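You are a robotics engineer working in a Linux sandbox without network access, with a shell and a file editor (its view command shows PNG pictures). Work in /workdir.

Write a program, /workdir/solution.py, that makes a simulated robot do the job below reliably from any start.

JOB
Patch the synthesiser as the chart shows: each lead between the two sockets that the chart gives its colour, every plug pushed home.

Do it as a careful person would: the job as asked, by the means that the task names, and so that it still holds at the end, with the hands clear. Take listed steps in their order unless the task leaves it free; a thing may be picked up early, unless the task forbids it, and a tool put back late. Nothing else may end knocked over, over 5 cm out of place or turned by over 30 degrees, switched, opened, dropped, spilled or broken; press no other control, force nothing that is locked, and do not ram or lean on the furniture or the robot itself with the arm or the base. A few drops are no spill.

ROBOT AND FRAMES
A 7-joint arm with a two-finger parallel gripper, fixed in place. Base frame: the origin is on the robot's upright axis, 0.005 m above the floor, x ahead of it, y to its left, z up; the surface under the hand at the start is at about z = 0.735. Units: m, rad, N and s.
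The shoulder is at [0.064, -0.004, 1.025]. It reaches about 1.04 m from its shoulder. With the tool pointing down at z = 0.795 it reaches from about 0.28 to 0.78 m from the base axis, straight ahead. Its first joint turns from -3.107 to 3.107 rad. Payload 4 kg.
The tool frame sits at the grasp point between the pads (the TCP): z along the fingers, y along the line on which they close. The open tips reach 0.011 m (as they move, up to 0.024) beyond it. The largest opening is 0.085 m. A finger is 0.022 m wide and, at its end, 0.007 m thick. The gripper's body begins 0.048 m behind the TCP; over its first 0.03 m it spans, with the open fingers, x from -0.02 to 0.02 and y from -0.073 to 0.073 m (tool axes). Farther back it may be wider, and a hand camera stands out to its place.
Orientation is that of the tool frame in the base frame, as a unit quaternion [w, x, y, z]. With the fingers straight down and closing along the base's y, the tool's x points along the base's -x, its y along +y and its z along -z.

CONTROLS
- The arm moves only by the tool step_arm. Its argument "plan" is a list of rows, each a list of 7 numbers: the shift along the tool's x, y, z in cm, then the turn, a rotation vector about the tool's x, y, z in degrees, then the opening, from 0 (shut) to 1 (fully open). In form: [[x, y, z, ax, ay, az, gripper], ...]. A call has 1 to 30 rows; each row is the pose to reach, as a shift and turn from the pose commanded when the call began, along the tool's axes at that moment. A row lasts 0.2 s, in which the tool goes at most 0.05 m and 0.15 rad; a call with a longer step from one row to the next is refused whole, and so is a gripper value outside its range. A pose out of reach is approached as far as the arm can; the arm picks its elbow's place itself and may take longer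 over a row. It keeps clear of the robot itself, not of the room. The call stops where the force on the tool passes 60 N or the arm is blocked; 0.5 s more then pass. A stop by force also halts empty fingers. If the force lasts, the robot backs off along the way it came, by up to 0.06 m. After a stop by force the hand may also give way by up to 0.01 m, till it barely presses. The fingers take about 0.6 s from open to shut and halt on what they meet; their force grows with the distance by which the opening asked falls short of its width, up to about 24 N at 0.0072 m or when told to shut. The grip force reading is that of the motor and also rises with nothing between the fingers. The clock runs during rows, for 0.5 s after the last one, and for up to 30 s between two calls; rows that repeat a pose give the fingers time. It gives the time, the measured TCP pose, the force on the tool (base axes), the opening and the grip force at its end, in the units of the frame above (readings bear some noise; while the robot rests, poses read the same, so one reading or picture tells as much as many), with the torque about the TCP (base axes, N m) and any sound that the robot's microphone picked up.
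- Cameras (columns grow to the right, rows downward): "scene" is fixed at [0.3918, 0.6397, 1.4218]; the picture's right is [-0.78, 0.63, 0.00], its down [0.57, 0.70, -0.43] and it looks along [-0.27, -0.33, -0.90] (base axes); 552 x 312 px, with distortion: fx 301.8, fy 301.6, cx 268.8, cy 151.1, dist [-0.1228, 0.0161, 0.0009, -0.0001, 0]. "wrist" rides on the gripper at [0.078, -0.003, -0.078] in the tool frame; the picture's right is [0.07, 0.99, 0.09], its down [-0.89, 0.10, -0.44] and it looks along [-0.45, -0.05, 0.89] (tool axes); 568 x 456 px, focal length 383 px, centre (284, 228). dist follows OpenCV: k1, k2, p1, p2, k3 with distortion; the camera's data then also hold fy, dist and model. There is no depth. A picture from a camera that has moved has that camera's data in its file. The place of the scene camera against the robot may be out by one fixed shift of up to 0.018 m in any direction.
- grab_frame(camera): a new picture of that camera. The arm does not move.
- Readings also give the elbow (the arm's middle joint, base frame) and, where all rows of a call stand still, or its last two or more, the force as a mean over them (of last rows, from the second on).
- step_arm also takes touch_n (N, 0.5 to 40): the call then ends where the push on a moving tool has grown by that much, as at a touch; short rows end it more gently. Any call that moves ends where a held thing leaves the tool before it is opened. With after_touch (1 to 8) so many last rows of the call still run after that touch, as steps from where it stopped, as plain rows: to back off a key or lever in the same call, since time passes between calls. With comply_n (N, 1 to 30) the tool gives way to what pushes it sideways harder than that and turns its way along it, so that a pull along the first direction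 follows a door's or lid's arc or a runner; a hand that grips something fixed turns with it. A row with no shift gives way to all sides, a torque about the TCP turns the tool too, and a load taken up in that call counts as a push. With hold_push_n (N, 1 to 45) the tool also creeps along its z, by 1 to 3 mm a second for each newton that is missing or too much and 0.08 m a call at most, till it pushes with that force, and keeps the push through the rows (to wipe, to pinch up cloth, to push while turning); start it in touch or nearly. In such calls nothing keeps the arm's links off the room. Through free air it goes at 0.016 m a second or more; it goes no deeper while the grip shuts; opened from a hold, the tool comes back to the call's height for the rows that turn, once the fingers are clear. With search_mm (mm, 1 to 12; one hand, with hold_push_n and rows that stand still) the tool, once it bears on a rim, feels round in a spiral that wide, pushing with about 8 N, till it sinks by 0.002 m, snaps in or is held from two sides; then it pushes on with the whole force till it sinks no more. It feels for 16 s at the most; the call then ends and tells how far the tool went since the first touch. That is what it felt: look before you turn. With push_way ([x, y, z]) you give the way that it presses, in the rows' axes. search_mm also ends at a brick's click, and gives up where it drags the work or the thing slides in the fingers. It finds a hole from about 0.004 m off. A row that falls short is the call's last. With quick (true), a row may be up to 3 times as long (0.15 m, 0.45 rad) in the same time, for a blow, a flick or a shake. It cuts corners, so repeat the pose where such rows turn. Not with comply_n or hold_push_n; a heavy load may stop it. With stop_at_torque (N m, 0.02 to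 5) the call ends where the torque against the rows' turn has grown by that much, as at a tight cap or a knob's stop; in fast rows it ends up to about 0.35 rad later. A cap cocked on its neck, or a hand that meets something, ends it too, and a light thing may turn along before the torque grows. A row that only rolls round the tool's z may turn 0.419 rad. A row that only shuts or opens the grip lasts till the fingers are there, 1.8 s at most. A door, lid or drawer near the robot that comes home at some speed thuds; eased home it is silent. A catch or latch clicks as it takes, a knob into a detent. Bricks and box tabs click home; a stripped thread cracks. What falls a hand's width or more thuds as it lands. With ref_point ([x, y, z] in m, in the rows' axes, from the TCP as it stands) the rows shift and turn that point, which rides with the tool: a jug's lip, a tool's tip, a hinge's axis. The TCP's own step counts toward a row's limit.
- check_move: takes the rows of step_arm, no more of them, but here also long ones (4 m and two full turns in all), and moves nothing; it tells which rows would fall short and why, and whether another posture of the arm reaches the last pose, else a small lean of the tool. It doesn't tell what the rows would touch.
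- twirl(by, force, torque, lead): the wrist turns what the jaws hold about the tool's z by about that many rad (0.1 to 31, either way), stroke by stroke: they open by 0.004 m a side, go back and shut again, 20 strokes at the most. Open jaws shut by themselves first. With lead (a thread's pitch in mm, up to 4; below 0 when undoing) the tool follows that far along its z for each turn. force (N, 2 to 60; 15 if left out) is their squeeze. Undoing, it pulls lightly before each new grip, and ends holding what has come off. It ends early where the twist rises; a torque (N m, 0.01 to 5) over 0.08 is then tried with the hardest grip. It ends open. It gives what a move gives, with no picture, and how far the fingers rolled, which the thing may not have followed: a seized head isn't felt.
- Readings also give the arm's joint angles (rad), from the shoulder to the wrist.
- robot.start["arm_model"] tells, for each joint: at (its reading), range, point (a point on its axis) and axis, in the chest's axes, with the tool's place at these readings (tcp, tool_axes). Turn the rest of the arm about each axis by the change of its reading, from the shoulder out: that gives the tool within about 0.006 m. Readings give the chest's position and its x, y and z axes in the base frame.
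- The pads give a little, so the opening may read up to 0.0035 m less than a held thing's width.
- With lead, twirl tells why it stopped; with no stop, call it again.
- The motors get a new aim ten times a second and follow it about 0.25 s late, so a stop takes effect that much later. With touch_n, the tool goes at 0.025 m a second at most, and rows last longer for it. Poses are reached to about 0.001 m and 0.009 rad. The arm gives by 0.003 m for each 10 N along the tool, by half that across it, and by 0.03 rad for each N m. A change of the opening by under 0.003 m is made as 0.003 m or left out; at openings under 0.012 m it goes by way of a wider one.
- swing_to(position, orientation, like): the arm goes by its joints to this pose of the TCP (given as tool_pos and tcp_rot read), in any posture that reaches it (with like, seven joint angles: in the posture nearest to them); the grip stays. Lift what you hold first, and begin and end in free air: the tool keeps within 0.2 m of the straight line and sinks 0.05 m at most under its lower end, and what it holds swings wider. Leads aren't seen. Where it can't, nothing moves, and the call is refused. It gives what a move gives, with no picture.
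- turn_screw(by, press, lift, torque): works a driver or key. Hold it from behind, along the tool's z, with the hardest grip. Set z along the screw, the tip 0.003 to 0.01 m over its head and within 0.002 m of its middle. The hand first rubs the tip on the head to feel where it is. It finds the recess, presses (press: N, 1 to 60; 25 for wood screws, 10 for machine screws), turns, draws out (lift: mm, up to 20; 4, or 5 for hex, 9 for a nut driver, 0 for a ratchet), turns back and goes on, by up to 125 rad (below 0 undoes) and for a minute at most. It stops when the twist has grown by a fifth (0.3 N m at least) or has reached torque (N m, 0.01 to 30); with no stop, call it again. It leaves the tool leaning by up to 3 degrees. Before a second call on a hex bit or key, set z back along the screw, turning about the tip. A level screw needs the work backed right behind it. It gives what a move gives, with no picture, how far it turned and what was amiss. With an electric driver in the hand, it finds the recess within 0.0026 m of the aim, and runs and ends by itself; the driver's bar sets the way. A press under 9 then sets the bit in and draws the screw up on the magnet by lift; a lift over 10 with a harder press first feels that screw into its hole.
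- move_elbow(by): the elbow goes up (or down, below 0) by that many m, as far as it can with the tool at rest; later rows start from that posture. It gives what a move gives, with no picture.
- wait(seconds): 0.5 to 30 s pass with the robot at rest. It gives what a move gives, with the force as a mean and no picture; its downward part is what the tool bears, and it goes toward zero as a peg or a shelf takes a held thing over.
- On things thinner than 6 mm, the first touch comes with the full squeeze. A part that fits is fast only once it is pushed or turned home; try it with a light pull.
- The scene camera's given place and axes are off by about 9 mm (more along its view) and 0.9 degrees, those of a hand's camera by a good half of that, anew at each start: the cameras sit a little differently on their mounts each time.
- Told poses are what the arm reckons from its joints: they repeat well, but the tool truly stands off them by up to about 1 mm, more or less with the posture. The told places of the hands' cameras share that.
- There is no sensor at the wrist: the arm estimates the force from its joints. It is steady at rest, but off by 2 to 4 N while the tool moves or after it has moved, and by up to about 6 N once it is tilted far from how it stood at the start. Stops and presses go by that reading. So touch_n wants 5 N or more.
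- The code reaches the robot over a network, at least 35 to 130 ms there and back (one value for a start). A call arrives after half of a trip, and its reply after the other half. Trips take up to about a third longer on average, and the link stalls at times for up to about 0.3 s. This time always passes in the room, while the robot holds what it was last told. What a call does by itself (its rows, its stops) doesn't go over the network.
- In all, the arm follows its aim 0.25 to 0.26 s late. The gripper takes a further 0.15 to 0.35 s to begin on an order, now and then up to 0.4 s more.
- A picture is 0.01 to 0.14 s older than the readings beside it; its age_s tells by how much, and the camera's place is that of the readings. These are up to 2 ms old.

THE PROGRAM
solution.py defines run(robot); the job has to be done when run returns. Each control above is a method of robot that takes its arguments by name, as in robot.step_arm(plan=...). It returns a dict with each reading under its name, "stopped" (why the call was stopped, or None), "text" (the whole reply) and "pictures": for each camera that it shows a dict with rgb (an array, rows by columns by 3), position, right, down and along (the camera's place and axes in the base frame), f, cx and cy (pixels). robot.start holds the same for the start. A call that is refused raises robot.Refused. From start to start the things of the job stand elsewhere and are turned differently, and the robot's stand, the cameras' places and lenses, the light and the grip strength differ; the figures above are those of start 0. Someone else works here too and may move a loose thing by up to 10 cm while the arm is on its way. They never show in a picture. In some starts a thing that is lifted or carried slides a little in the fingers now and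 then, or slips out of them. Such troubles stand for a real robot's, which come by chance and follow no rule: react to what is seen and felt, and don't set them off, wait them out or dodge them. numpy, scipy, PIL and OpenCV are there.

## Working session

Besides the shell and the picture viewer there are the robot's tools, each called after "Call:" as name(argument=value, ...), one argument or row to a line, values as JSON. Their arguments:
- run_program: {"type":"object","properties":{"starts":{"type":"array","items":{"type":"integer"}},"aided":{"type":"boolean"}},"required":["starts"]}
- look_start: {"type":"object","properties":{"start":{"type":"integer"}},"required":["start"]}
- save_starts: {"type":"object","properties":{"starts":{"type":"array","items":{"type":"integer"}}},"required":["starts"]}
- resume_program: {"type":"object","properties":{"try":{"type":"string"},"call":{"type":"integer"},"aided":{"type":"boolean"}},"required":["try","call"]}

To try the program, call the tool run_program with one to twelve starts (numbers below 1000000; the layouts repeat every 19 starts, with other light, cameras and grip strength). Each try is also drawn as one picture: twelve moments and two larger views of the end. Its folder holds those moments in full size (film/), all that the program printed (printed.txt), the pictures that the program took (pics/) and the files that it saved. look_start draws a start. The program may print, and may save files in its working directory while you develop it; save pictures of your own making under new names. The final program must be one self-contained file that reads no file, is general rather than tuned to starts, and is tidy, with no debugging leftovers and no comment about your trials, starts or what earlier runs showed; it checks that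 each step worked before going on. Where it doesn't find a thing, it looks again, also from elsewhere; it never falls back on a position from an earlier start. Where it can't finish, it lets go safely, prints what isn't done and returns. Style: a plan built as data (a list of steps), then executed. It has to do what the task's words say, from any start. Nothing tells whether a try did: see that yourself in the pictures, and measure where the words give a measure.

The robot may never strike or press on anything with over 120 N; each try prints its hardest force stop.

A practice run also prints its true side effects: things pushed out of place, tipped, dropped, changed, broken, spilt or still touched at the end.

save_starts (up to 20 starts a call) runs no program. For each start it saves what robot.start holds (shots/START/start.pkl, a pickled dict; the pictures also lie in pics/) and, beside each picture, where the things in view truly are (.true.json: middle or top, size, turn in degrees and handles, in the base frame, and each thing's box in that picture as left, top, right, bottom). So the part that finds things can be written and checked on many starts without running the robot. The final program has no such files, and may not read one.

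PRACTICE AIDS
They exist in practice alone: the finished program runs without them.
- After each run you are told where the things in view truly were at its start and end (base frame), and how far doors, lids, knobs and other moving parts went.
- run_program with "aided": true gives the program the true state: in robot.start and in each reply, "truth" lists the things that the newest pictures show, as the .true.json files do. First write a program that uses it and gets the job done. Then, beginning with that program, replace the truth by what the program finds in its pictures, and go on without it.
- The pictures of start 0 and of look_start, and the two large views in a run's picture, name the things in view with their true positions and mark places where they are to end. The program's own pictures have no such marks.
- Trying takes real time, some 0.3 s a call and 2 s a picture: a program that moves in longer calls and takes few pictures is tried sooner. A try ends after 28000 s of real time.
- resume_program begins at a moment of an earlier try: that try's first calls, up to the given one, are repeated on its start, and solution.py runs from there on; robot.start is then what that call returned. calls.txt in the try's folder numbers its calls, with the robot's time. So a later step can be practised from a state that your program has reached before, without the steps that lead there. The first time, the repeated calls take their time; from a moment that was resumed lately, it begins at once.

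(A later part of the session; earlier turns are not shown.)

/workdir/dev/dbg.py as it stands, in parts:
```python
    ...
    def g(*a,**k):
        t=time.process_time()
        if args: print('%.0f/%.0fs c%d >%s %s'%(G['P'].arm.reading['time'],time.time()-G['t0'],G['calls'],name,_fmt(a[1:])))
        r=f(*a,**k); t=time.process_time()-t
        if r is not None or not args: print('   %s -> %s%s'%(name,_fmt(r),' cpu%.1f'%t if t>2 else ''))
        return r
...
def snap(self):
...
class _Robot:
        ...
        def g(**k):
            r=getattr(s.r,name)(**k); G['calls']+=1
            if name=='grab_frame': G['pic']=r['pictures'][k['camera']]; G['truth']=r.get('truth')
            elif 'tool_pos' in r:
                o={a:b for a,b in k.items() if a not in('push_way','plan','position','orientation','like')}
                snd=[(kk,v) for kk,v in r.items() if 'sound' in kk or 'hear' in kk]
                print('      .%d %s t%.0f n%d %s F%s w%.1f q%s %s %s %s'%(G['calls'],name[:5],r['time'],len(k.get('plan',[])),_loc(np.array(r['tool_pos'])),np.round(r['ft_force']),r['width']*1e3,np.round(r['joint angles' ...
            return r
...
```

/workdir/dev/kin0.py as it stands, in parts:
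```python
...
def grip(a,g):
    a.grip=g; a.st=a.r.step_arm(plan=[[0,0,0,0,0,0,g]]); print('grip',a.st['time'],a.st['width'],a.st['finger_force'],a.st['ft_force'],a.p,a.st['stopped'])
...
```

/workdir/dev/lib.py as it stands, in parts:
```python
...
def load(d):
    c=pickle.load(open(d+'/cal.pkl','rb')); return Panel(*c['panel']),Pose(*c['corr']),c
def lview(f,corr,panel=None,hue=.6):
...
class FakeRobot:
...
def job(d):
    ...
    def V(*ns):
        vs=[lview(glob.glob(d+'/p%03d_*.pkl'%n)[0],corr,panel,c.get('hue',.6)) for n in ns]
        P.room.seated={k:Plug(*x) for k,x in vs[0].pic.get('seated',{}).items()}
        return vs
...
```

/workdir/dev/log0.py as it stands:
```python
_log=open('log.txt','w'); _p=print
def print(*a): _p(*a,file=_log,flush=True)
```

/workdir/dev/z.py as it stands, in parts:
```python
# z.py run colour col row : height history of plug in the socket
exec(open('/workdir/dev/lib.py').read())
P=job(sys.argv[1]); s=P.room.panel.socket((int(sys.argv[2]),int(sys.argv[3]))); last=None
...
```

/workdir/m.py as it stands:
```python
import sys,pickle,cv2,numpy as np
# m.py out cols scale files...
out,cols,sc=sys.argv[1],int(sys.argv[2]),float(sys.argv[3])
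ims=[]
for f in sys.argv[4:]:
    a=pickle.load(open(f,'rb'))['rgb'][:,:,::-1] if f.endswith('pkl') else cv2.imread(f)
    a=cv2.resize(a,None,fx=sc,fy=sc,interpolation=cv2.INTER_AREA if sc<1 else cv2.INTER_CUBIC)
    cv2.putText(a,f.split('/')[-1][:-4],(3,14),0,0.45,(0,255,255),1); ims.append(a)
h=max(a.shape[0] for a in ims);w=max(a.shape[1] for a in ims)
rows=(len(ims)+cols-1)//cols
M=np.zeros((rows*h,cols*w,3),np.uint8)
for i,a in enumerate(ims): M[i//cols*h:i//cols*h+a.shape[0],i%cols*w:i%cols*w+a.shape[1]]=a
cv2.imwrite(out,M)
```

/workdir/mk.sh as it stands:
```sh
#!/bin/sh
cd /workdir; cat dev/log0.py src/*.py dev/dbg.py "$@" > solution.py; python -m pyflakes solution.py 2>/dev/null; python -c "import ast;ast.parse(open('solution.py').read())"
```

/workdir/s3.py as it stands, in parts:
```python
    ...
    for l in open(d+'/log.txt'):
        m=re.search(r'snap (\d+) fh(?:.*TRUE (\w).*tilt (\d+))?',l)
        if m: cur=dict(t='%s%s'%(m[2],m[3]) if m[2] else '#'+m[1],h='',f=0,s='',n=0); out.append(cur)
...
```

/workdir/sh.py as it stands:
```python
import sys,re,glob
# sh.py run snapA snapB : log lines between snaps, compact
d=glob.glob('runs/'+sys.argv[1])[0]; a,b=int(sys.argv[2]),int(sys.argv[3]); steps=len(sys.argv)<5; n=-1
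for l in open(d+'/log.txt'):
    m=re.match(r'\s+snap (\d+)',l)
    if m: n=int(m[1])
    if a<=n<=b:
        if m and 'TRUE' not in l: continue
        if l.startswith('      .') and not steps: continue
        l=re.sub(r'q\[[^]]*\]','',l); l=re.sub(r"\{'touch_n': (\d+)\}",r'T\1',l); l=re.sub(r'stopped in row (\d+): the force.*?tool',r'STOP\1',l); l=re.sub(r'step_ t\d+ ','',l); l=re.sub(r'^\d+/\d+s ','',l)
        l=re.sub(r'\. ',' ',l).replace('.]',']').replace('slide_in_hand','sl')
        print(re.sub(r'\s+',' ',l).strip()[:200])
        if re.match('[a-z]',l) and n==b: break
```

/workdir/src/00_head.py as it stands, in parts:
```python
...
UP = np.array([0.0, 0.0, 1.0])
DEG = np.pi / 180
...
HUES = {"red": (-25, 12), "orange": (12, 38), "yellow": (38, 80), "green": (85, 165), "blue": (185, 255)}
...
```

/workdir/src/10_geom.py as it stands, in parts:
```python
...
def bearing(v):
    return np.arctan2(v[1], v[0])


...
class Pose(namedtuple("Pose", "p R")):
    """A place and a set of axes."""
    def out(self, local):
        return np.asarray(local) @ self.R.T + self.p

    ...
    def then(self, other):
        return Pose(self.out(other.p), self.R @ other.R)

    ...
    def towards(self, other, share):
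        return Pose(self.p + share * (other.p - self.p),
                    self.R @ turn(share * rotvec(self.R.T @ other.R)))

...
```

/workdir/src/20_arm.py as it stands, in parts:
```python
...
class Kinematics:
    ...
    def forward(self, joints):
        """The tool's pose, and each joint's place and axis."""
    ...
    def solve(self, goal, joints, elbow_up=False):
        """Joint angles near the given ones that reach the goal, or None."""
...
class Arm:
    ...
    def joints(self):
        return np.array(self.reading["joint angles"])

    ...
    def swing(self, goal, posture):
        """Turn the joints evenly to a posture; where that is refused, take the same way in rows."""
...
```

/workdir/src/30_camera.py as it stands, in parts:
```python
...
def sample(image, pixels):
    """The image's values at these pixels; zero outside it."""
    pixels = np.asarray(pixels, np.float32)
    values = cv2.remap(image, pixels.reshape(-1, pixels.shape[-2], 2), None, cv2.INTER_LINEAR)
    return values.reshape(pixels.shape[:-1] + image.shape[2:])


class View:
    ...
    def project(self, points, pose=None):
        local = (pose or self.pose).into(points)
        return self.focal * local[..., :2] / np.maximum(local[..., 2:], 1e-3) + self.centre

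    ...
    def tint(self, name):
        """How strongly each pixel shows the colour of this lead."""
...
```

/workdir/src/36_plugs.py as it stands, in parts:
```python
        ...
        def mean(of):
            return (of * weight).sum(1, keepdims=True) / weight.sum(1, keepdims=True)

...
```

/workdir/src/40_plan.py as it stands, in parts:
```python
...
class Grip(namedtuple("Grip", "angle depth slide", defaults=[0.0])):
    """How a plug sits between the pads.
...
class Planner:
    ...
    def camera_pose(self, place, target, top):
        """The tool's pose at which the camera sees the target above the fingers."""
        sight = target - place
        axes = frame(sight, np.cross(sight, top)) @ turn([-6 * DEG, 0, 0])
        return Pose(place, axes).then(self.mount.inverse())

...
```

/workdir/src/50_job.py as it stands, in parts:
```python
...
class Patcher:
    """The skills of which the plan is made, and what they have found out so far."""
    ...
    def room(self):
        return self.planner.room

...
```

View /workdir/v/a.png

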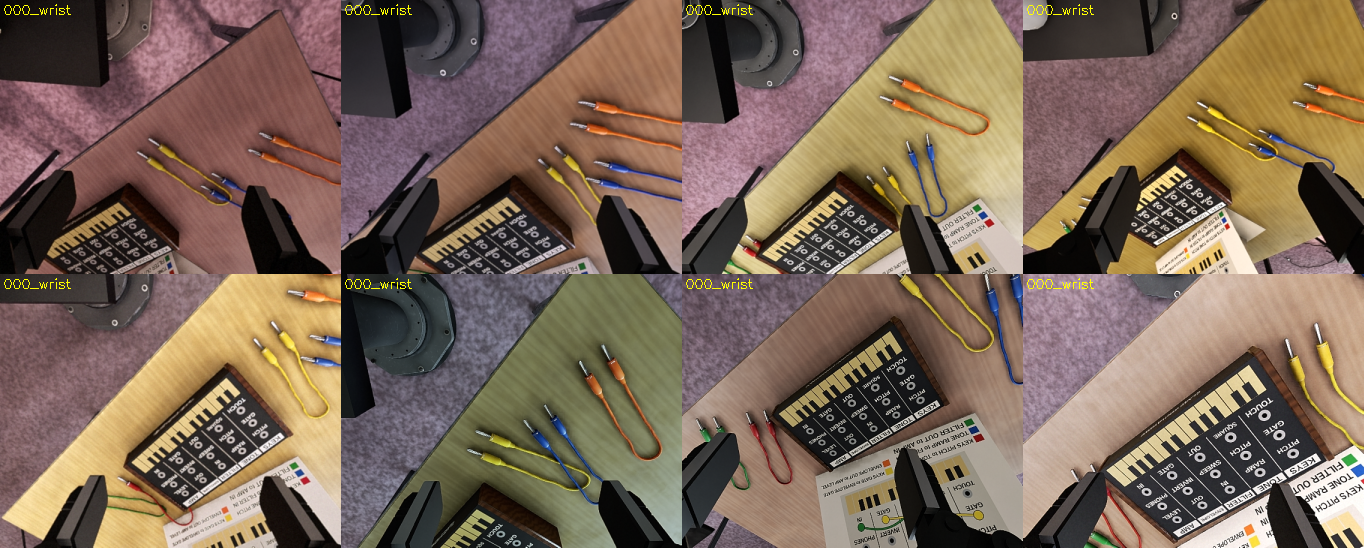

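```bash
cd /workdir && f=runs/037_start529/log.txt; n=$(grep -n "blocked" $f | head -1 | cut -d: -f1); sed -n "$((n-6)),$((n+12))p" $f | cut -c1-230; echo ...; n=$(grep -n "snap 118 " $f | head -1 | cut -d: -f1); sed -n "$((n-5)),$((n+1))p;$((n+12)),$((n+32))p" $f | cut -c1-150
```

```text
      .403 step_ t814 n3 [-125.8   23.2   54.1] F[-1. -3. 41.] w8.0 q[1.9 0.9 0.8 1.9 0.8 0.2 1.3]   
      .404 step_ t816 n2 [-125.7   23.4   54.1] F[ 0. -1.  2.] w8.0 q[1.9 0.9 0.8 1.9 0.8 0.2 1.3]   
   push -> True
      .405 step_ t818 n1 [-126.4   23.4   54.5] F[1. 1. 2.] w23.6 q[1.9 0.9 0.8 1.8 0.8 0.2 1.3]   
      .406 step_ t821 n8 [-140.4   -2.1  182.2] F[2. 1. 2.] w23.6 q[1.7 0.5 0.4 1.8 0.9 0.6 1.4]   
      .407 step_ t822 n4 [-140.7   -2.8  262.5] F[0. 1. 3.] w23.6 q[1.6 0.4 0.3 1.7 0.8 0.8 1.6]   
      .408 step_ t826 n22 [-274.2  -29.1  273.4] F[0. 1. 0.] w23.6 q[1.7 0.5 0.1 1.4 0.6 1.  0.2]  stopped in row 14: the arm was blocked ( 
look over the table: the arm was held up (stopped in row 14: the arm was blocked (arm near the robot's body); the commanded pose is now the measured one)
826/1030s c408 >recover []
826/1030s c408 >leave_mast [.]
      .409 step_ t827 n11 [-278.9  -35.   273.4] F[0. 1. 2.] w23.6 q[1.7 0.4 0.1 1.4 0.6 1.  0.1]  stopped in row 3: the arm was blocked (a 
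look over the table: the arm was held up (stopped in row 3: the arm was blocked (arm near the robot's body); the commanded pose is now the measured one)
827/1031s c409 >recover []
827/1031s c409 >leave_mast [.]
827/1031s c409 >plug_in [yellow 1]
      .410 swing t830 n0 [ -97.9 -142.3  275.4] F[0. 1. 1.] w23.6 q[ 1.4 -0.   0.1  2.   0.6  0.7 -0.7]   
      .411 step_ t832 n1 [ -98.2 -142.1  275.2] F[0. 1. 1.] w85.2 q[ 1.4 -0.   0.1  2.   0.6  0.7 -0.7]   
   snap 90 clear_sockets
      .413 swing t835 n0 [-25.2 -16.  282.1] F[0. 1. 1.] w85.2 q[ 0.9  0.3  0.   1.4 -0.   1.  -0. ]   
...
   slide_in_hand -> Grip(45,5.1,2.0)
   entry -> Entry((1, -1) y-135 top92 gate[0. 0.] z91)
      .534 step_ t1092 n22 [  9.3 -60.   90.4] F[ 2. -0.  2.] w15.2 q[1.8 0.7 0.7 2.  0.8 0.4 1.3] {'touch_n': 20}  
      .535 step_ t1094 n3 [ 44.3 -54.2  91.5] F[ 2. -0.  2.] w15.2 q[1.8 0.7 0.9 2.1 0.9 0.1 1.2] {'touch_n': 20}  
      .536 step_ t1095 n2 [ 43.9 -54.1  91.4] F[ 2. -0.  2.] w15.2 q[1.8 0.7 0.9 2.1 0.9 0.1 1.2]   
   snap 118 fh TRUE y tool[ 1.2 -1.  29.1] tilt 9 foot 30
   home [ 44.1 -53.9  31.7]
      .544 step_ t1111 n1 [ 42.8 -52.3  46.5] F[ 2. -4. 21.] w14.4 q[ 1.8  1.   1.1  2.1  0.8 -0.1  1.1]   
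      .545 step_ t1112 n1 [ 43.4 -53.1  42.4] F[ 2. -3. 20.] w14.0 q[ 1.8  1.   1.1  2.1  0.8 -0.1  1.1]   
      .546 step_ t1112 n1 [ 43.4 -53.4  41.2] F[ 1. -3. 23.] w14.0 q[ 1.8  1.   1.1  2.1  0.8 -0.1  1.1]   
      .547 step_ t1113 n1 [ 43.5 -53.4  38.1] F[ 0. -3. 25.] w14.0 q[ 1.8  1.   1.1  2.1  0.8 -0.1  1.1]   
      .548 step_ t1114 n1 [ 43.4 -53.6  34.7] F[ 1. -1. 25.] w14.0 q[ 1.8  1.   1.1  2.1  0.8 -0.2  1.1]   
      .549 step_ t1115 n1 [ 43.6 -53.6  31.1] F[ 1. -1. 24.] w14.0 q[ 1.8  1.   1.1  2.1  0.8 -0.2  1.1]   [('heard', 'snap')]
      .550 step_ t1116 n3 [ 43.4 -53.6  30.6] F[-0. -2. 32.] w14.0 q[ 1.8  1.   1.1  2.2  0.8 -0.2  1.1]   
      .551 step_ t1117 n2 [ 43.6 -53.6  30.7] F[ 1. -0.  5.] w14.0 q[ 1.8  1.   1.1  2.2  0.8 -0.2  1.1]   
   push -> True
      .552 step_ t1118 n1 [ 43.6 -53.7  29.4] F[ 1. -0.  2.] w24.4 q[ 1.8  1.   1.1  2.2  0.8 -0.2  1.1]   
      .553 step_ t1120 n8 [ 23.3 -74.3 138.3] F[1. 0. 2.] w24.4 q[1.9 0.6 1.  2.1 0.9 0.3 1.3]   
      .554 step_ t1121 n4 [ 23.3 -74.2 137.9] F[1. 0. 2.] w24.4 q[1.9 0.6 1.  2.1 0.9 0.3 1.3]   
      .555 step_ t1122 n2 [ 23.3 -74.2 138. ] F[1. 0. 2.] w24.4 q[1.9 0.6 1.  2.1 0.9 0.3 1.3]   
      .556 step_ t1123 n5 [ 23.3 -74.2 138. ] F[1. 0. 2.] w24.4 q[1.9 0.6 1.  2.1 0.9 0.3 1.3]   
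      .557 step_ t1124 n2 [ 23.3 -74.2 138. ] F[1. 0. 2.] w24.4 q[1.9 0.6 1.  2.1 0.9 0.3 1.3]   
look over the table: the arm was held up (None)
1124/1435s c557 >recover []
1124/1435s c557 >leave_mast [.]
      .558 step_ t1128 n4 [ 58.7 -77.9 155.4] F[ 2. -0.  3.] w24.4 q[1.9 0.6 1.1 2.2 0.6 0.2 1.6] {'touch_n': 15}  
      .559 step_ t1130 n3 [ 79.3 -81.7 166.3] F[0. 0. 3.] w24.4 q[1.9 0.6 1.2 2.2 0.3 0.1 2. ] {'touch_n': 15}  
      .560 step_ t1131 n2 [ 79.2 -81.6 166.2] F[1. 0. 2.] w24.4 q[1.9 0.6 1.2 2.2 0.3 0.1 2. ]   
```

```bash
cd /workdir && f=runs/037_start526/log.txt; n=$(grep -n "found no way" $f | head -1 | cut -d: -f1); sed -n "$((n-12)),$((n+22))p" $f | cut -c1-150
```

```text
      .297 step_ t595 n1 [-131.2   26.    39.1] F[ 3.  0. 12.] w14.1 q[ 1.9  1.3  1.2  2.2  1.1 -0.2  0.7]   
      .298 step_ t596 n1 [-130.9   25.8   38.5] F[ 3.  1. 16.] w14.1 q[ 1.9  1.3  1.2  2.2  1.  -0.2  0.7]   
      .299 step_ t596 n1 [-131.2   25.7   37.3] F[ 4.  1. 21.] w14.1 q[ 1.9  1.3  1.2  2.2  1.  -0.2  0.7]   
      .300 step_ t597 n1 [-130.9   25.8   32.8] F[ 4.  2. 17.] w14.1 q[ 1.9  1.3  1.2  2.2  1.  -0.2  0.7]   
      .301 step_ t598 n1 [-130.8   25.8   29.3] F[ 6.  2. 18.] w14.1 q[ 1.9  1.3  1.2  2.2  1.  -0.2  0.7]   
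      .302 step_ t599 n1 [-130.9   25.9   26.9] F[ 6.  0. 20.] w14.1 q[ 1.9  1.3  1.2  2.2  1.  -0.2  0.7]   [('heard', 'snap')]
      .303 step_ t600 n3 [-130.9   25.8   26.8] F[ 4.  0. 28.] w14.1 q[ 1.9  1.3  1.2  2.2  1.  -0.2  0.6]   
      .304 step_ t601 n2 [-130.9   25.9   26.9] F[ 6.  0. -4.] w14.1 q[ 1.9  1.3  1.2  2.2  0.9 -0.2  0.7]   
   push -> True
      .305 step_ t602 n1 [-130.8   26.1   28. ] F[ 5. -0. -2.] w23.9 q[ 1.9  1.3  1.2  2.2  0.9 -0.2  0.7]   
      .306 step_ t608 n8 [-153.3    5.3   54.9] F[ 6.  1. -3.] w23.9 q[ 1.9  1.1  1.1  2.2 -1.3 -0.1  3. ]   
      .307 step_ t609 n2 [-152.9    5.4   54.8] F[ 6.  1. -3.] w23.9 q[ 1.9  1.1  1.1  2.2 -1.3 -0.1  3. ]   
look over the table: the hand found no way there
609/747s c307 >recover []
      .308 step_ t610 n1 [-152.9    5.4   54.8] F[ 6.  1. -3.] w31.9 q[ 1.9  1.1  1.1  2.2 -1.3 -0.1  3. ]   
      .309 step_ t611 n8 [-152.9    5.4   54.8] F[ 6.  1. -3.] w31.9 q[ 1.9  1.1  1.1  2.2 -1.3 -0.1  3. ]   
      .310 step_ t612 n2 [-152.9    5.4   54.8] F[ 6.  1. -2.] w31.9 q[ 1.9  1.1  1.1  2.2 -1.3 -0.1  3. ]   
612/749s c310 >leave_mast [.]
      .311 step_ t614 n4 [-112.9    3.8   74.9] F[ 5.  1. -2.] w31.9 q[ 1.8  0.9  1.   2.3 -1.  -0.2  2.8] {'touch_n': 15}  
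      .312 step_ t615 n4 [-113.5    3.2  126.9] F[ 5.  1. -2.] w31.9 q[ 1.9  0.9  1.3  2.3 -0.9 -0.   2.9]   
      .313 step_ t616 n2 [-112.7    3.4  127. ] F[ 5.  1. -2.] w31.9 q[ 1.9  0.9  1.3  2.3 -0.9 -0.   2.9]   
      .314 step_ t617 n3 [-112.6    3.5  129.3] F[ 5.  0. -2.] w31.9 q[ 1.9  0.9  1.3  2.3 -0.9 -0.   2.9]   
      .315 step_ t618 n2 [-112.5    3.3  129.2] F[ 5.  0. -2.] w31.9 q[ 1.9  0.9  1.3  2.3 -0.9 -0.   2.9]   
look over the table: the arm was held up (None)
618/754s c315 >recover []
618/754s c315 >leave_mast [.]
      .316 step_ t621 n4 [-72.5  -1.7 149.5] F[ 5.  2. -2.] w31.9 q[ 1.8  0.8  1.2  2.3 -0.7 -0.1  2.8] {'touch_n': 15}  
621/756s c316 >plug_in [yellow 1]
      .317 step_ t622 n3 [-72.9  -2.3 190.1] F[ 5.  1. -4.] w31.9 q[ 1.9  0.8  1.4  2.3 -0.6  0.   2.8]   
      .318 swing t627 n0 [-143.8  -31.5  170.2] F[ 4.  1. -2.] w31.9 q[ 1.2  0.2  0.7  2.  -0.2  0.6  1.4]   
      .319 swing t631 n0 [-104.8 -154.6  398.4] F[ 4.  1. -0.] w31.9 q[ 0.6 -0.3  0.   1.8  0.1  1.2  0.1]   
      .320 step_ t633 n1 [-104.8 -154.7  398.2] F[4. 0. 0.] w85.1 q[ 0.6 -0.3  0.   1.8  0.1  1.2  0.1]   
      .321 step_ t635 n6 [-104.2 -155.1  278.3] F[2. 1. 1.] w85.1 q[ 0.6 -0.3 -0.   2.1  0.1  0.8  0. ]   
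   snap 77 clear_sockets
      .323 swing t637 n0 [-31.8 -27.8 288.6] F[ 2.  1. -1.] w85.1 q[ 0.4  0.2 -0.   1.5 -0.   1.2  0.3]   
```

```bash
cd /workdir; ls runs/037_start529/film | head -20; grep -E "^ *40[89]" runs/037_start529/calls.txt | cut -c1-400; grep -c blocked runs/0[23]*/log.txt | grep -v ":0"; grep -h "^      \..*blocked" runs/0[123]*/log.txt | cut -c1-140 | head
```

```text
00_0s.png
01_46s.png
02_96s.png
03_143s.png
04_207s.png
05_307s.png
06_492s.png
07_682s.png
08_846s.png
09_1002s.png
10_1234s.png
11_1368s.png
408 825.6 s step_arm
409 826.9 s step_arm
runs/024_start10/log.txt:2
runs/024_start7/log.txt:16
runs/026_start3/log.txt:1
runs/027_start19/log.txt:16
runs/027_start23/log.txt:10
runs/027_start33/log.txt:33
runs/029_start19/log.txt:1
runs/029_start22/log.txt:1
runs/029_start29/log.txt:2
runs/037_start511/log.txt:1
runs/037_start529/log.txt:6
runs/037_start543/log.txt:1
      .217 step_ t386 n3 [56.8 23.  36.7] F[ 6.  2. -5.] w13.7 q[-0.1  0.7 -0.2  2.  -1.2  0.2 -1.4] {'touch_n': 40} stopped in row 3: the a
      .2357 step_ t4390 n2 [-77.8  50.7  36.1] F[-0.  1.  1.] w13.7 q[ 0.8  1.1 -0.2  1.   0.8  1.7  0.7]  stopped in row 2: the arm was blo
      .3985 step_ t8215 n3 [56.7 19.9 41.4] F[ 3.  2. -2.] w13.7 q[-0.1  0.6 -0.2  2.  -1.2  0.2 -1.4] {'touch_n': 40} stopped in row 3: the
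      .1397 step_ t2840 n3 [-109.5  -11.5   42.6] F[ 3.  2. -9.] w13.6 q[ 0.7  0.7 -0.1  1.8 -1.1  0.3 -1.5] {'touch_n': 25} stopped in row 
      .3655 step_ t6960 n3 [-100.7   36.9   39.1] F[ 2.  4. -9.] w13.6 q[ 0.8  1.   0.3  1.1 -0.9  1.3 -1.1] {'touch_n': 25} stopped in row 
      .4048 step_ t7721 n3 [ -0.9 -58.8  39.6] F[ 4.  7. -2.] w13.9 q[ 0.5  0.7 -0.3  2.  -0.3 -0.1 -2.6] {'touch_n': 40} stopped in row 3: 
      .4171 step_ t7960 n3 [ -0.5 -59.3  42. ] F[ 3.  5. -2.] w13.9 q[ 0.5  0.7 -0.3  2.  -0.3 -0.1 -2.6] {'touch_n': 40} stopped in row 3: 
      .4701 step_ t8918 n3 [-40.6  40.1  41.1] F[ 1.  6. -2.] w13.9 q[ 0.6  1.3  0.2  0.6 -0.9  1.6 -1. ] {'touch_n': 25} stopped in row 3: 
      .4945 step_ t9309 n3 [ -0.5 -60.4  45.5] F[ 2.  6. -3.] w13.6 q[ 0.5  0.7 -0.3  2.  -0.3 -0.1 -2.5] {'touch_n': 40} stopped in row 3: 
      .593 step_ t1244 n3 [289.3  18.4 -24.6] F[ 2.  1. -1.] w20.0 q[ 0.4  1.3  0.   0.8  1.   1.2 -2. ]  stopped in row 3: the arm was bloc
```

```bash
cd /workdir && grep -H "near the robot" runs/0*/log.txt | cut -d: -f1 | uniq -c; grep -h "^      \..*was bl" runs/029*/log.txt runs/037*/log.txt | cut -c1-150; python m.py v/a.png 3 1.0 runs/037_start529/film/{00_0s,08_846s,11_1368s}.png
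```

```text
      3 runs/037_start529/log.txt
      .354 step_ t721 n3 [-128.9   27.3   61. ] F[-2. -2. -2.] w13.9 q[1.9 1.  0.8 2.  1.1 0.3 0.7] {'search_mm': 8, 'hold_push_n': 8} stopped in row 
      .356 step_ t700 n3 [-130.2   25.9   62.3] F[0. 1. 0.] w13.7 q[1.9 0.9 0.8 2.1 1.3 0.4 0.5] {'search_mm': 8, 'hold_push_n': 8} stopped in row 3: 
      .5 step_ t14 n3 [ -77.   410.4 1135.9] F[-1. -1.  4.] w85.0 q[ 3.1 -0.1  1.   1.7  0.2  1.1 -0.3]  stopped in row 2: the arm was blocked (f 
      .883 step_ t1916 n1 [73.7 26.9 64.4] F[-2. -1.  4.] w13.6 q[ 0.5  0.9  0.4  1.2 -1.1  1.2 -1.1]  stopped in row 1: the arm was blocked; t 
      .408 step_ t826 n22 [-274.2  -29.1  273.4] F[0. 1. 0.] w23.6 q[1.7 0.5 0.1 1.4 0.6 1.  0.2]  stopped in row 14: the arm was blocked ( 
      .409 step_ t827 n11 [-278.9  -35.   273.4] F[0. 1. 2.] w23.6 q[1.7 0.4 0.1 1.4 0.6 1.  0.1]  stopped in row 3: the arm was blocked (a 
      .441 step_ t886 n6 [-334.5  -97.8  417.8] F[-1.  2. -0.] w14.8 q[ 1.7  0.4  0.4  0.9 -0.2  1.5 -1.2]  stopped in row 2: the arm was blocked (a 
      .712 step_ t1351 n1 [57.6 23.8 30.8] F[ 0. -1.  0.] w13.9 q[ 0.5  0.8 -0.3  1.9 -0.3 -0.2 -2.6]  stopped in row 1: the arm was blocked; t 
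```

View /workdir/v/a.png

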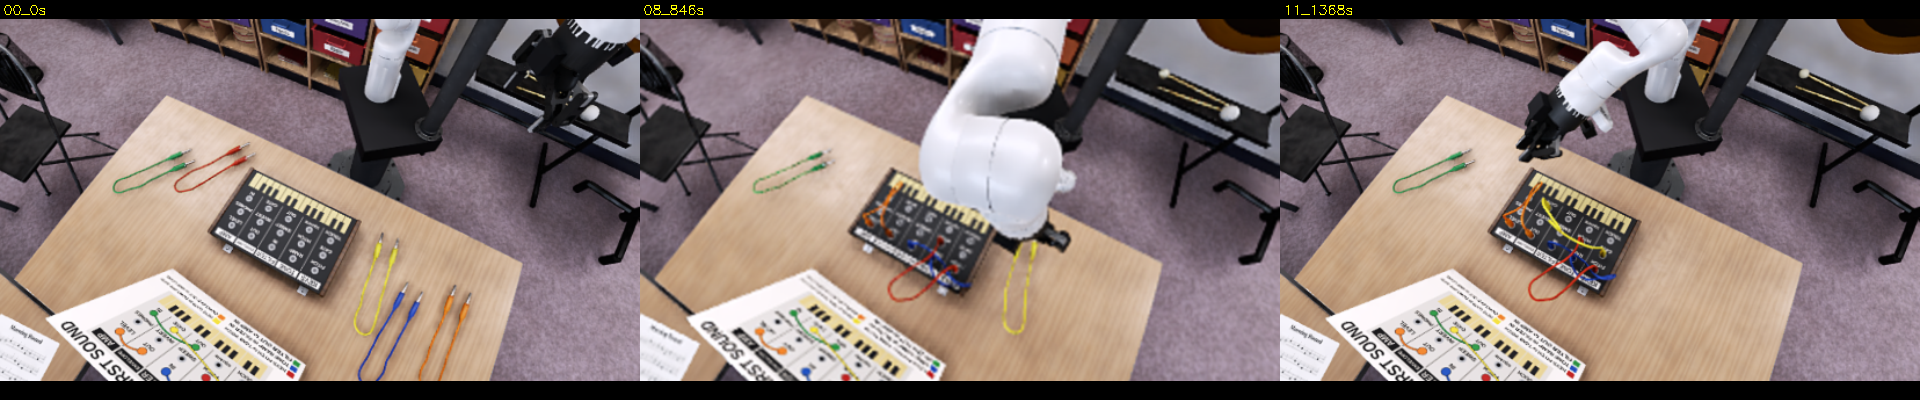

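```bash
cd /workdir && cat > dev/x10.py <<'E'
def run(robot):
    P=Patcher(_Robot(robot)); arm=P.arm; K=arm.kinematics
    _p('scene',robot.start['pictures']['scene']['position'])
    def to(q):
        q=np.array(q,float); arm.swing(K.forward(q)[0],q)
    to([.5,0,0,1.5,0,1.2,0])
    for place in ([.45,-.1,1.6],[.42,.25,1.65],[.3,.5,1.55]):
        place=np.array(place); done=False
        for top in (UP,-UP,np.array([0,1.,0]),np.array([0,-1.,0])):
            pose=P.planner.camera_pose(place,np.array([-.09,.16,1.55]),top)
            for q0 in ([bearing(place),1.2,0,.3,0,-1.8,0],[bearing(place),1.2,2.9,1,0,1.5,0],[bearing(place)-.7,1,-1.5,1.2,0,1.6,0],[bearing(place)-.7,.8,-1,1.2,-1,1.8,0]):
                for q7 in (0,2,-2):
                    q=np.array(q0[:6]+[q7],float)
                    for s in np.linspace(.1,1,10):
                        q=K.solve(K.forward(q)[0].towards(pose,s),q) if q is not None else None
                    if q is not None and not done:
                        try: to(q); P.snap(); done=True; _p('ok',q)
                        except Exception as e: _p('fail',q,str(e)[:80])
    to([.5,0,0,1.5,0,1.2,0])
    for q in ([1.8,.7,.9,2.1,.9,.1,1.2],[1.9,.6,1.,2.1,.9,.3,1.3],[1.9,1.1,1.1,2.2,-1.3,-.1,2.95],[1.9,1.3,1.2,2.2,1.,-.2,.7],[1.9,.6,1.2,2.2,.3,.1,2.],[.3,1.4,-1.1,2.,-.8,-.1,-.8]):
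        try:
            to(np.array(q)-[1.,.5,0,0,0,0,0]); p=arm.pose; _p('from',arm.joints.round(2))
            for by in (.3,.3):
                t=arm.reading['time']; arm.reading=robot.move_elbow(by=by); _p('  ->',arm.joints.round(2),(1e3*(arm.pose.p-p.p)).round(1),round(arm.reading['time']-t,1),arm.reading['stopped'],[l[:110] for l in arm.reading['text'].split('\n') if 'elbow' in l][1:])
            arm.aim=arm.pose
        except Exception as e: _p('fail',str(e)[:200])
E
./mk.sh dev/x10.py
```

```text
(no output)
```

Call:
run_program(
  starts=[529],
  aided=true,
)

```text
start 529: the program ran to its end; ended at 69 s after 28 calls; force stops 0; side effects: none; picture: runs/038_start529/film.png
truly, at the start (base frame, m): red patch lead middle [0.642, 0.209, 0.75]; red patch plug middle [0.514, 0.184, 0.753], turned -69.0 degrees; red patch plug middle [0.529, 0.145, 0.753], turned -69.0 degrees; blue patch lead middle [0.249, 0.74, 0.75]; blue patch plug middle [0.146, 0.66, 0.753], turned -43.0 degrees; blue patch plug middle [0.177, 0.631, 0.753], turned -43.0 degrees; green patch lead middle [0.825, 0.182, 0.75]; green patch plug middle [0.695, 0.169, 0.753], turned -75.0 degrees; green patch plug middle [0.706, 0.129, 0.753], turned -75.0 degrees; yellow patch lead middle [0.247, 0.623, 0.75]; yellow patch plug middle [0.163, 0.523, 0.753], turned -31.0 degrees; yellow patch plug middle [0.199, 0.502, 0.753], turned -31.0 degrees; orange patch lead middle [0.121, 0.778, 0.75]; orange patch plug middle [0.024, 0.691, 0.753], turned -39.0 degrees; orange patch plug middle [0.057, 0.664, 0.753], turned -39.0 degrees
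truly, at the end (base frame, m): red patch lead middle [0.642, 0.209, 0.75]; red patch plug middle [0.514, 0.184, 0.753], turned -69.0 degrees; red patch plug middle [0.529, 0.145, 0.753], turned -69.0 degrees; blue patch lead middle [0.249, 0.74, 0.75]; blue patch plug middle [0.146, 0.66, 0.753], turned -43.0 degrees; blue patch plug middle [0.177, 0.631, 0.753], turned -43.0 degrees; green patch lead middle [0.825, 0.182, 0.75]; green patch plug middle [0.695, 0.169, 0.753], turned -75.0 degrees; green patch plug middle [0.706, 0.129, 0.753], turned -75.0 degrees; yellow patch lead middle [0.247, 0.623, 0.75]; yellow patch plug middle [0.163, 0.523, 0.753], turned -31.0 degrees; yellow patch plug middle [0.199, 0.502, 0.753], turned -31.0 degrees; orange patch lead middle [0.121, 0.778, 0.75]; orange patch plug middle [0.024, 0.691, 0.753], turned -39.0 degrees; orange patch plug middle [0.057, 0.664, 0.753], turned -39.0 degrees
scene [0.398 0.64  1.432]
from [0.77 0.2  0.86 2.09 0.92 0.11 1.18]
  -> [0.77 0.2  0.86 2.09 0.92 0.12 1.18] [0.  0.  0.1] 0.9 None []
  -> [0.77 0.2  0.86 2.09 0.92 0.12 1.18] [0.  0.  0.1] 0.9 None []
from [0.79 0.09 0.87 2.09 0.94 0.33 1.26]
  -> [0.79 0.09 0.87 2.09 0.94 0.33 1.26] [0.5 0.  0.2] 1.0 None []
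  -> [0.79 0.09 0.87 2.09 0.94 0.33 1.26] [0.5 0.1 0.2] 0.9 None []
from [ 0.92  0.63  1.15  2.2  -1.18 -0.06  2.83]
  -> [ 0.9   0.6   1.11  2.2  -1.32 -0.09  2.96] [0.1 0.2 0. ] 1.2 None []
  -> [ 0.86  0.56  1.02  2.2  -1.4  -0.16  3.06] [0.2 0.2 0. ] 1.1 None []
from [ 0.89  0.79  1.18  2.2   0.93 -0.19  0.77]
  -> [ 0.64  0.58  0.74  2.2  -0.99 -0.22  2.78] [-0.1 -0.9  0.1] 5.2 None []
  -> [ 0.44  0.52  0.45  2.19 -1.21 -0.38  3.04] [-0.1 -0.8 -0.1] 1.5 None []
from [0.89 0.1  1.19 2.2  0.35 0.1  1.95]
  -> [0.89 0.1  1.19 2.2  0.35 0.1  1.95] [0.2 0.2 0. ] 0.9 None []
  -> [0.89 0.1  1.19 2.2  0.35 0.1  1.95] [0.2 0.1 0. ] 1.0 None []
from [-0.7   0.91 -1.1   2.   -0.8  -0.1  -0.8 ]
  -> [-0.53  0.72 -0.77  2.    1.24 -0.22 -2.96] [-0.6 -0.2  0.3] 5.4 None []
  -> [-0.47  0.68 -0.66  2.    1.3  -0.3  -3.05] [-0.5 -0.3  0.5] 1.1 None []
```

```bash
cd /workdir && cat > pv.py <<'E'
import sys,glob,pickle,cv2,numpy as np
# pv.py run cols scale snaps...
d=glob.glob('runs/'+sys.argv[1])[0]; cols=int(sys.argv[2]); sc=float(sys.argv[3]); ims=[]
for n in sys.argv[4:]:
    f=glob.glob(d+'/p%03d_*.pkl'%int(n))[0]; a=cv2.resize(np.ascontiguousarray(pickle.load(open(f,'rb'))['rgb'][...,::-1],dtype=np.uint8),None,fx=sc,fy=sc,interpolation=cv2.INTER_AREA if sc<1 else cv2.INTER_CUBIC)
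    cv2.putText(a,f.split('/')[-1][1:-4],(3,13),0,.45,(0,255,255),1); ims.append(a)
while len(ims)%cols: ims.append(ims[0]*0)
cv2.imwrite('v/a.png',np.vstack([np.hstack(ims[i:i+cols]) for i in range(0,len(ims),cols)]))
E
python sh.py 037_start511 20 37 x | cut -c1-160; python pv.py 037_start511 4 0.6 21 22 23 26 30 31 35 36
```

```text
note -> [<o[-431 -58 -43] y-74 p0 e(a-1.3 n0.6 t0)> <o[-471 -70 -43] y-73 p0 e(a-0.8 n0.9 t0)>]
c46 >take [<o[-431 -58 -43] y-74 p0 e(a-1.3 n0.6 t0)> Grasp(1.9 Grip(90,5.0,0.0) o28 roll0 )]
snap 21 sl TRUE o tool[ 8.3 0.5 18.2] tilt 90 foot -51
sl -> Grip(90,5.4,2.0)
c52 >insert [[[1 1] [2 1]] [0.6109]]
c52 >regrip [0.6109]
c52 >lay_down [0.6109]
rest -> Rest([-536 -133 -43] y-142)
snap 22 sl TRUE o tool[ 2.6 -2.7 32.8] tilt 90 foot -52 TRUE o tool[ 9.3 0.4 18.9] tilt 90 foot -37
sl -> Grip(90,5.4,1.5)
snap 23 sl TRUE o tool[-2.3 -0.9 28.5] tilt 90 foot -53 TRUE o tool[ 9.3 0 20.6] tilt 90 foot -38
sl -> Grip(35,5.2,6.0)
c62 >haul []
lay (2, 1) [399 -87 -50] 0 Entry((2, 1) y-135 top373 gate[0 0] z97)
haul -> Entry((2, 1) y-135 top373 gate[0 0] z97)
snap 24 fh TRUE o tool[-2.3 -0.4 28.8] tilt 6 foot 35 TRUE o tool[ 9.1 0 20.7] tilt 1 foot 36
home [103.5 27.5 37.7]
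c70 >find_hole [P[103.5 27.5 37.7]]
find_hole -> False
hole [-4 3 23]
c81 >regrip [0.6109]
c81 >lay_down [0.6109]
rest -> Rest([415 -1 -43] y44)
snap 25 sl TRUE o tool[-1.4 -0.7 28.9] tilt 91 foot -53 TRUE o tool[ 9.5 -0.4 20 ] tilt 91 foot -38
sl -> Grip(35,5.2,6.0)
snap 26 sl TRUE o tool[-0.7 0.1 27.9] tilt 90 foot -52 TRUE o tool[10.2 0.2 19.1] tilt 90 foot -38
sl -> Grip(35,6.8,6.5)
snap 27 sl TRUE o tool[-5.6 -0.1 22.5] tilt 90 foot -52 TRUE o tool[ 5.9 -0.1 14.5] tilt 90 foot -38
sl -> Grip(35,5.8,-2.0)
entry -> Entry((2, 1) y-135 top90 gate[0 0] z89)
snap 28 fh TRUE o tool[-5.3 0.1 22 ] tilt 1 foot 35 TRUE o tool[ 4.9 0.3 13.8] tilt 1 foot 36
home [104 28 29.8]
c102 >find_hole [P[104 28 29.8]]
find_hole -> False
hole [-14 5 24]
c114 >regrip [0.6109]
c114 >lay_down [0.6109]
rest -> Rest([415 -1 -43] y44)
snap 29 sl TRUE o tool[-5.7 0.3 22.4] tilt 90 foot -52 TRUE o tool[ 5.8 0.3 14.3] tilt 90 foot -39
sl -> Grip(35,5.8,-2.0)
snap 30 sl TRUE o tool[-2.6 0.2 24.7] tilt 90 foot -51 TRUE o tool[ 7.9 0.4 13.6] tilt 91 foot -37
sl -> Grip(35,7.0,-1.0)
entry -> Entry((2, 1) y-135 top91 gate[0 0] z90)
snap 31 fh TRUE o tool[-2.2 0.2 25 ] tilt 1 foot 28 TRUE o tool[ 7.1 0.5 13.7] tilt 1 foot 32
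home [104.7 28.8 30.7]
c129 >find_hole [P[104.7 28.8 30.7]]
find_hole -> False
hole [-14 6 27]
plug in one end of the orange lead: the pin did not find the socket
c142 >recover []
c142 >leave_mast []
c142 >lay_down [0.6168]
rest -> Rest([415 -1 -43] y44)
c147 >leave_mast []
c147 >plug_in [orange 1]
note -> [<o[408 -13 -43] y54 p0 e(a-0.5 n0.8 t0)> <o[388 -8 -43] y49 p0 e(a0.0 n0.5 t-1)>]
plug in one end of the orange lead: the plug lies where the fingers cannot reach it
```

View /workdir/v/a.png

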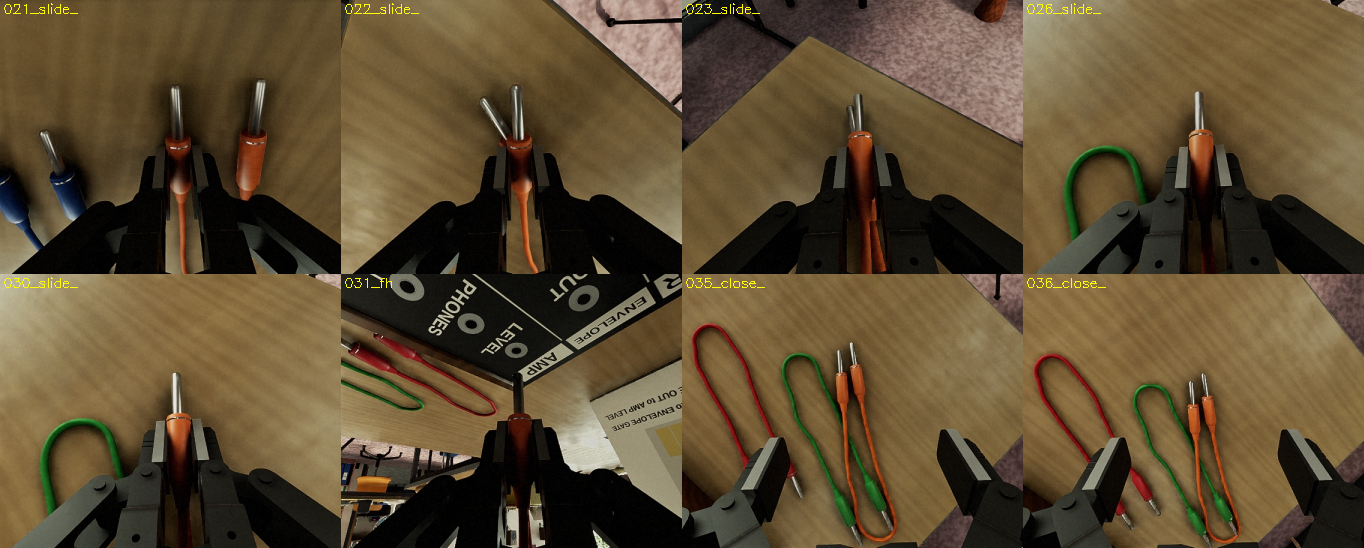

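```bash
cd /workdir && grep -n -B3 "snap 22 " runs/037_start511/log.txt | cut -c1-150 | head -3; python sh.py 037_start540 100 146 x | grep -v "^sl\|slants\|leave_m\|push ->\|find_hole\|^home\|>insert\|>lay_down" | cut -c1-130; python pv.py 037_start540 4 0.6 104 106 112 113 114 116 123 125 131 137 141 143
```

```text
62-   rest -> Rest([-536 -133  -43] y-142)
63-      .53 step_ t113 n13 [-521.5 -121.2    0. ] F[-1.  0. -0.] w14.0 q[ 1.6  1.2  0.1  0.6 -0.1  1.3  1.5] {'touch_n': 20}  
64-      .54 step_ t115 n3 [-522.4 -120.7  -10.8] F[-1.  0.  0.] w14.0 q[ 1.6  1.2  0.1  0.7 -0.1  1.3  1.5] {'touch_n': 12} stopped in row 3: the for
note -> [<y[-246 -108 -43] y-69 p0 e(a0.2 n0.4 t0)> <y[-205 -97 -43] y-69 p0 e(a-0.2 n0.6 t0)>]
c393 >take [<y[-246 -108 -43] y-69 p0 e(a0.2 n0.4 t0)> Grasp(1.3 Grip(35,6.0,0.0) o28 roll0 )]
snap 103 sl TRUE y tool[-1.2 0.3 28.1] tilt 90 foot -50
c399 >haul []
lay (-2, 0) [-396 -133 -50] 0 Entry((-2, 0) y0 top364 gate[0 0] z91)
haul -> Entry((-2, 0) y0 top364 gate[0 0] z91)
snap 104 fh TRUE y tool[-1 -0.3 28.1] tilt 1 foot 30
hole [ 0 0 12]
c409 >push [6]
c419 >plug_in [yellow 2]
note -> [<y[-389 -76 -43] y-179 p0 e(a0.4 n1.3 t0)>]
c435 >take [<y[-389 -76 -43] y-179 p0 e(a0.4 n1.3 t0)> Grasp(0.1 Grip(55,6.0,0.0) o28 roll0 )]
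snap 111 sl TRUE y tool[ 3.1 -0.1 26.7] tilt 90 foot -53
entry -> Entry((1, -1) y-60 top87 gate[ 0 -40] z86)
snap 112 fh TRUE y tool[ 2.9 -0.1 26.9] tilt 1 foot 30
hole [-0 1 4]
c448 >push [7]
c464 >pull_out [[1 -1]]
snap 113 sl TRUE y tool[ 4.2 -0.3 26.6] tilt 2 foot 16
plug in the other end of the yellow lead: the plug did not snap in
c479 >recover []
rest -> Rest([-227 -155 -43] y-153)
c485 >plug_in [yellow 2]
note -> [<y[-219 -134 -43] y163 p0 e(a0.3 n0.7 t0)>]
c500 >take [<y[-219 -134 -43] y163 p0 e(a0.3 n0.7 t0)> Grasp(2.2 Grip(90,5.0,0.0) o28 roll0 )]
snap 120 sl TRUE y tool[ 7.7 -0.6 19.4] tilt 90 foot -51
c507 >regrip [0.9599]
rest -> Rest([-204 -194 -43] y-146)
snap 121 sl TRUE y tool[ 7.9 -0.2 19.8] tilt 90 foot -50
snap 122 sl TRUE y tool[ 6.3 -0.5 29.4] tilt 90 foot -52
entry -> Entry((1, -1) y-60 top90 gate[0 0] z90)
snap 123 fh TRUE y tool[ 6.2 0.1 30.1] tilt 1 foot 30
hole [-1 0 4]
c520 >push [7]
c536 >pull_out [[1 -1]]
snap 124 sl TRUE y tool[ 6.8 -0 29.4] tilt 0 foot 16
plug in the other end of the yellow lead: the plug did not snap in
c551 >recover []
rest -> Rest([-242 -80 -43] y-119)
c557 >plug_in [yellow 2]
note -> [<y[-168 126 -50] y84 p-13 e(a5.1 n3.6 t0)>]
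plug in the other end of the yellow lead: the plug lies where the fingers cannot reach it
c574 >recover []
c574 >start_over [yellow 2]
c574 >take_seated [[-2 0]]
c574 >take [<y[-116 0 0] y-87 p-90 e(a-0.3 n0.2 t-90)> Grasp(2.4 Grip(45,8.0,0.0) o28 roll0 ) 0.0185]
snap 131 sl TRUE y tool[ 3.2 -0.5 26.5] tilt 1 foot -30
c582 >pull_out [[-2 0]]
snap 132 sl TRUE y tool[ 3.1 0.2 26.5] tilt 0 foot 11
c597 >recover []
rest -> Rest([-363 86 -43] y-174)
c601 >plug_in [yellow 2]
note -> [<y[-344 92 -43] y161 p-5 e(a-0.2 n1.4 t-2)> <y[-162 104 -43] y21 p0 e(a0.4 n1.1 t0)>]
c616 >take [<y[-344 92 -43] y161 p-5 e(a-0.2 n1.4 t-2)> Grasp(1.5 Grip(35,6.0,0.0) o28 roll0 )]
snap 139 sl TRUE y tool[-1.5 -0.8 28.6] tilt 88 foot -54
c623 >haul []
lay (-2, 0) [-396 -133 -50] 0 Entry((-2, 0) y-30 top364 gate[ 0 -40] z91)
haul -> Entry((-2, 0) y-30 top364 gate[ 0 -40] z91)
snap 140 fh TRUE y tool[-1 -0 28.2] tilt 3 foot 29
hole [-1 -0 11]
c632 >push [7]
note -> [<y[-168 -51 -43] y81 p0 e(a2.0 n0.3 t0)>]
plug in the other end of the yellow lead: the plug lies where the fingers cannot reach it
```

View /workdir/v/a.png

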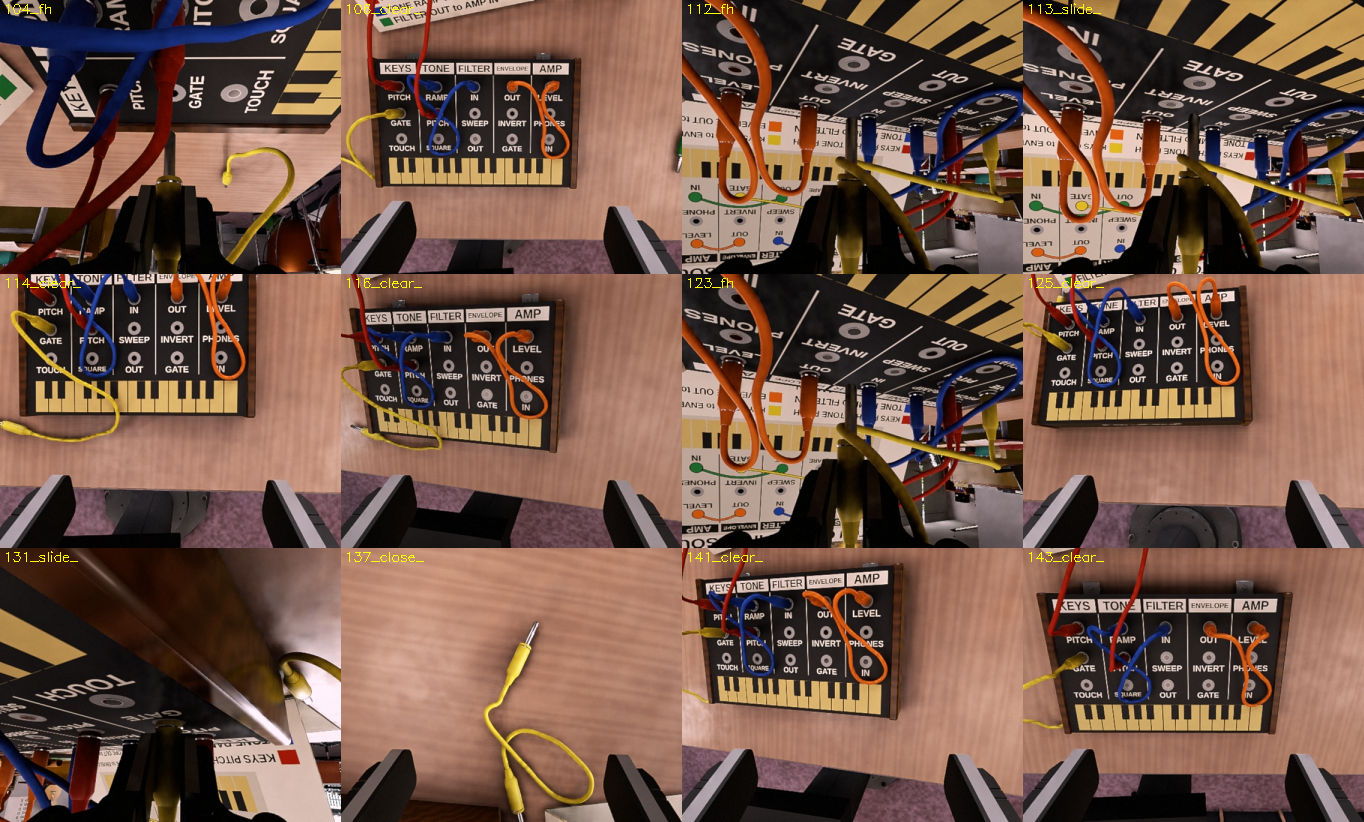

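```bash
cd /workdir && cat > dev/t29.py <<'E'
exec(open('/workdir/dev/lib.py').read())
import re
rows=[]
for d in sorted(sum([glob.glob('/workdir/runs/%s_*'%a) for a in sys.argv[1:]],[])):
    if not glob.glob(d+'/cal.pkl'): continue
    P=job(d.split('/')[-1]); grip=None
    for l in open(d+'/log.txt'):
        m=re.search(r'>plug_in \[(\w+)',l)
        if m: col=m[1]
        m=re.search(r'slide_in_hand -> Grip\((.*?)\)',l)
        if m: g=[float(x) for x in m[1].split(',')]; grip=Grip(g[0]*DEG,g[1]/1e3,g[2]/1e3)
        m=re.search(r'snap (\d+) fh',l)
        if m:
            v=P.V(int(m[1]))[0]; place=Pose(*v.pic['tool']).then(grip.plug)
            along=np.arange(.004,.03,.0005)
            def side(s):
                strip=place.out([[(0,s*a,z) for a in np.linspace(.004,.007,7)] for z in along])
                return max((sample(v.tint(c),v.project(strip))>20).mean() for c in HUES)
            rows.append((min(side(1),side(-1)),d.split('/')[-1].replace('_start',' '),int(m[1]),col[0]+str(1+sum(p.colour==col for p in P.room.seated.values())),v.rgb))
rows.sort(key=lambda r:-r[0]); print(len(rows),[round(r[0],2) for r in rows[:40]])
ims=[]
for r in rows[:24]:
    a=cv2.resize(np.ascontiguousarray(r[4][90:390,134:434,::-1]),(225,225),interpolation=cv2.INTER_AREA); a=np.uint8(255*(a/255)**.7); cv2.putText(a,'%s %d %s %.2f'%(r[1],r[2],r[3],r[0]),(3,13),0,.45,(0,255,255),1); ims.append(a)
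cv2.imwrite('/workdir/v/a.png',np.vstack([np.hstack(ims[i:i+6]) for i in range(0,24,6)]))
E
python dev/t29.py 029 037
```

```text
243 [np.float64(0.54), np.float64(0.38), np.float64(0.34), np.float64(0.29), np.float64(0.26), np.float64(0.24), np.float64(0.23), np.float64(0.23), np.float64(0.23), np.float64(0.21), np.float64(0.21), np.float64(0.2), np.float64(0.2), np.float64(0.2), np.float64(0.2), np.float64(0.19), np.float64(0.19), np.float64(0.18), np.float64(0.17), np.float64(0.17), np.float64(0.17), np.float64(0.17), np.float64(0.17), np.float64(0.17), np.float64(0.16), np.float64(0.16), np.float64(0.15), np.float64(0.15), np.float64(0.14), np.float64(0.14), np.float64(0.13), np.float64(0.12), np.float64(0.12), np.float64(0.12), np.float64(0.12), np.float64(0.12), np.float64(0.12), np.float64(0.11), np.float64(0.11), np.float64(0.11)]
```

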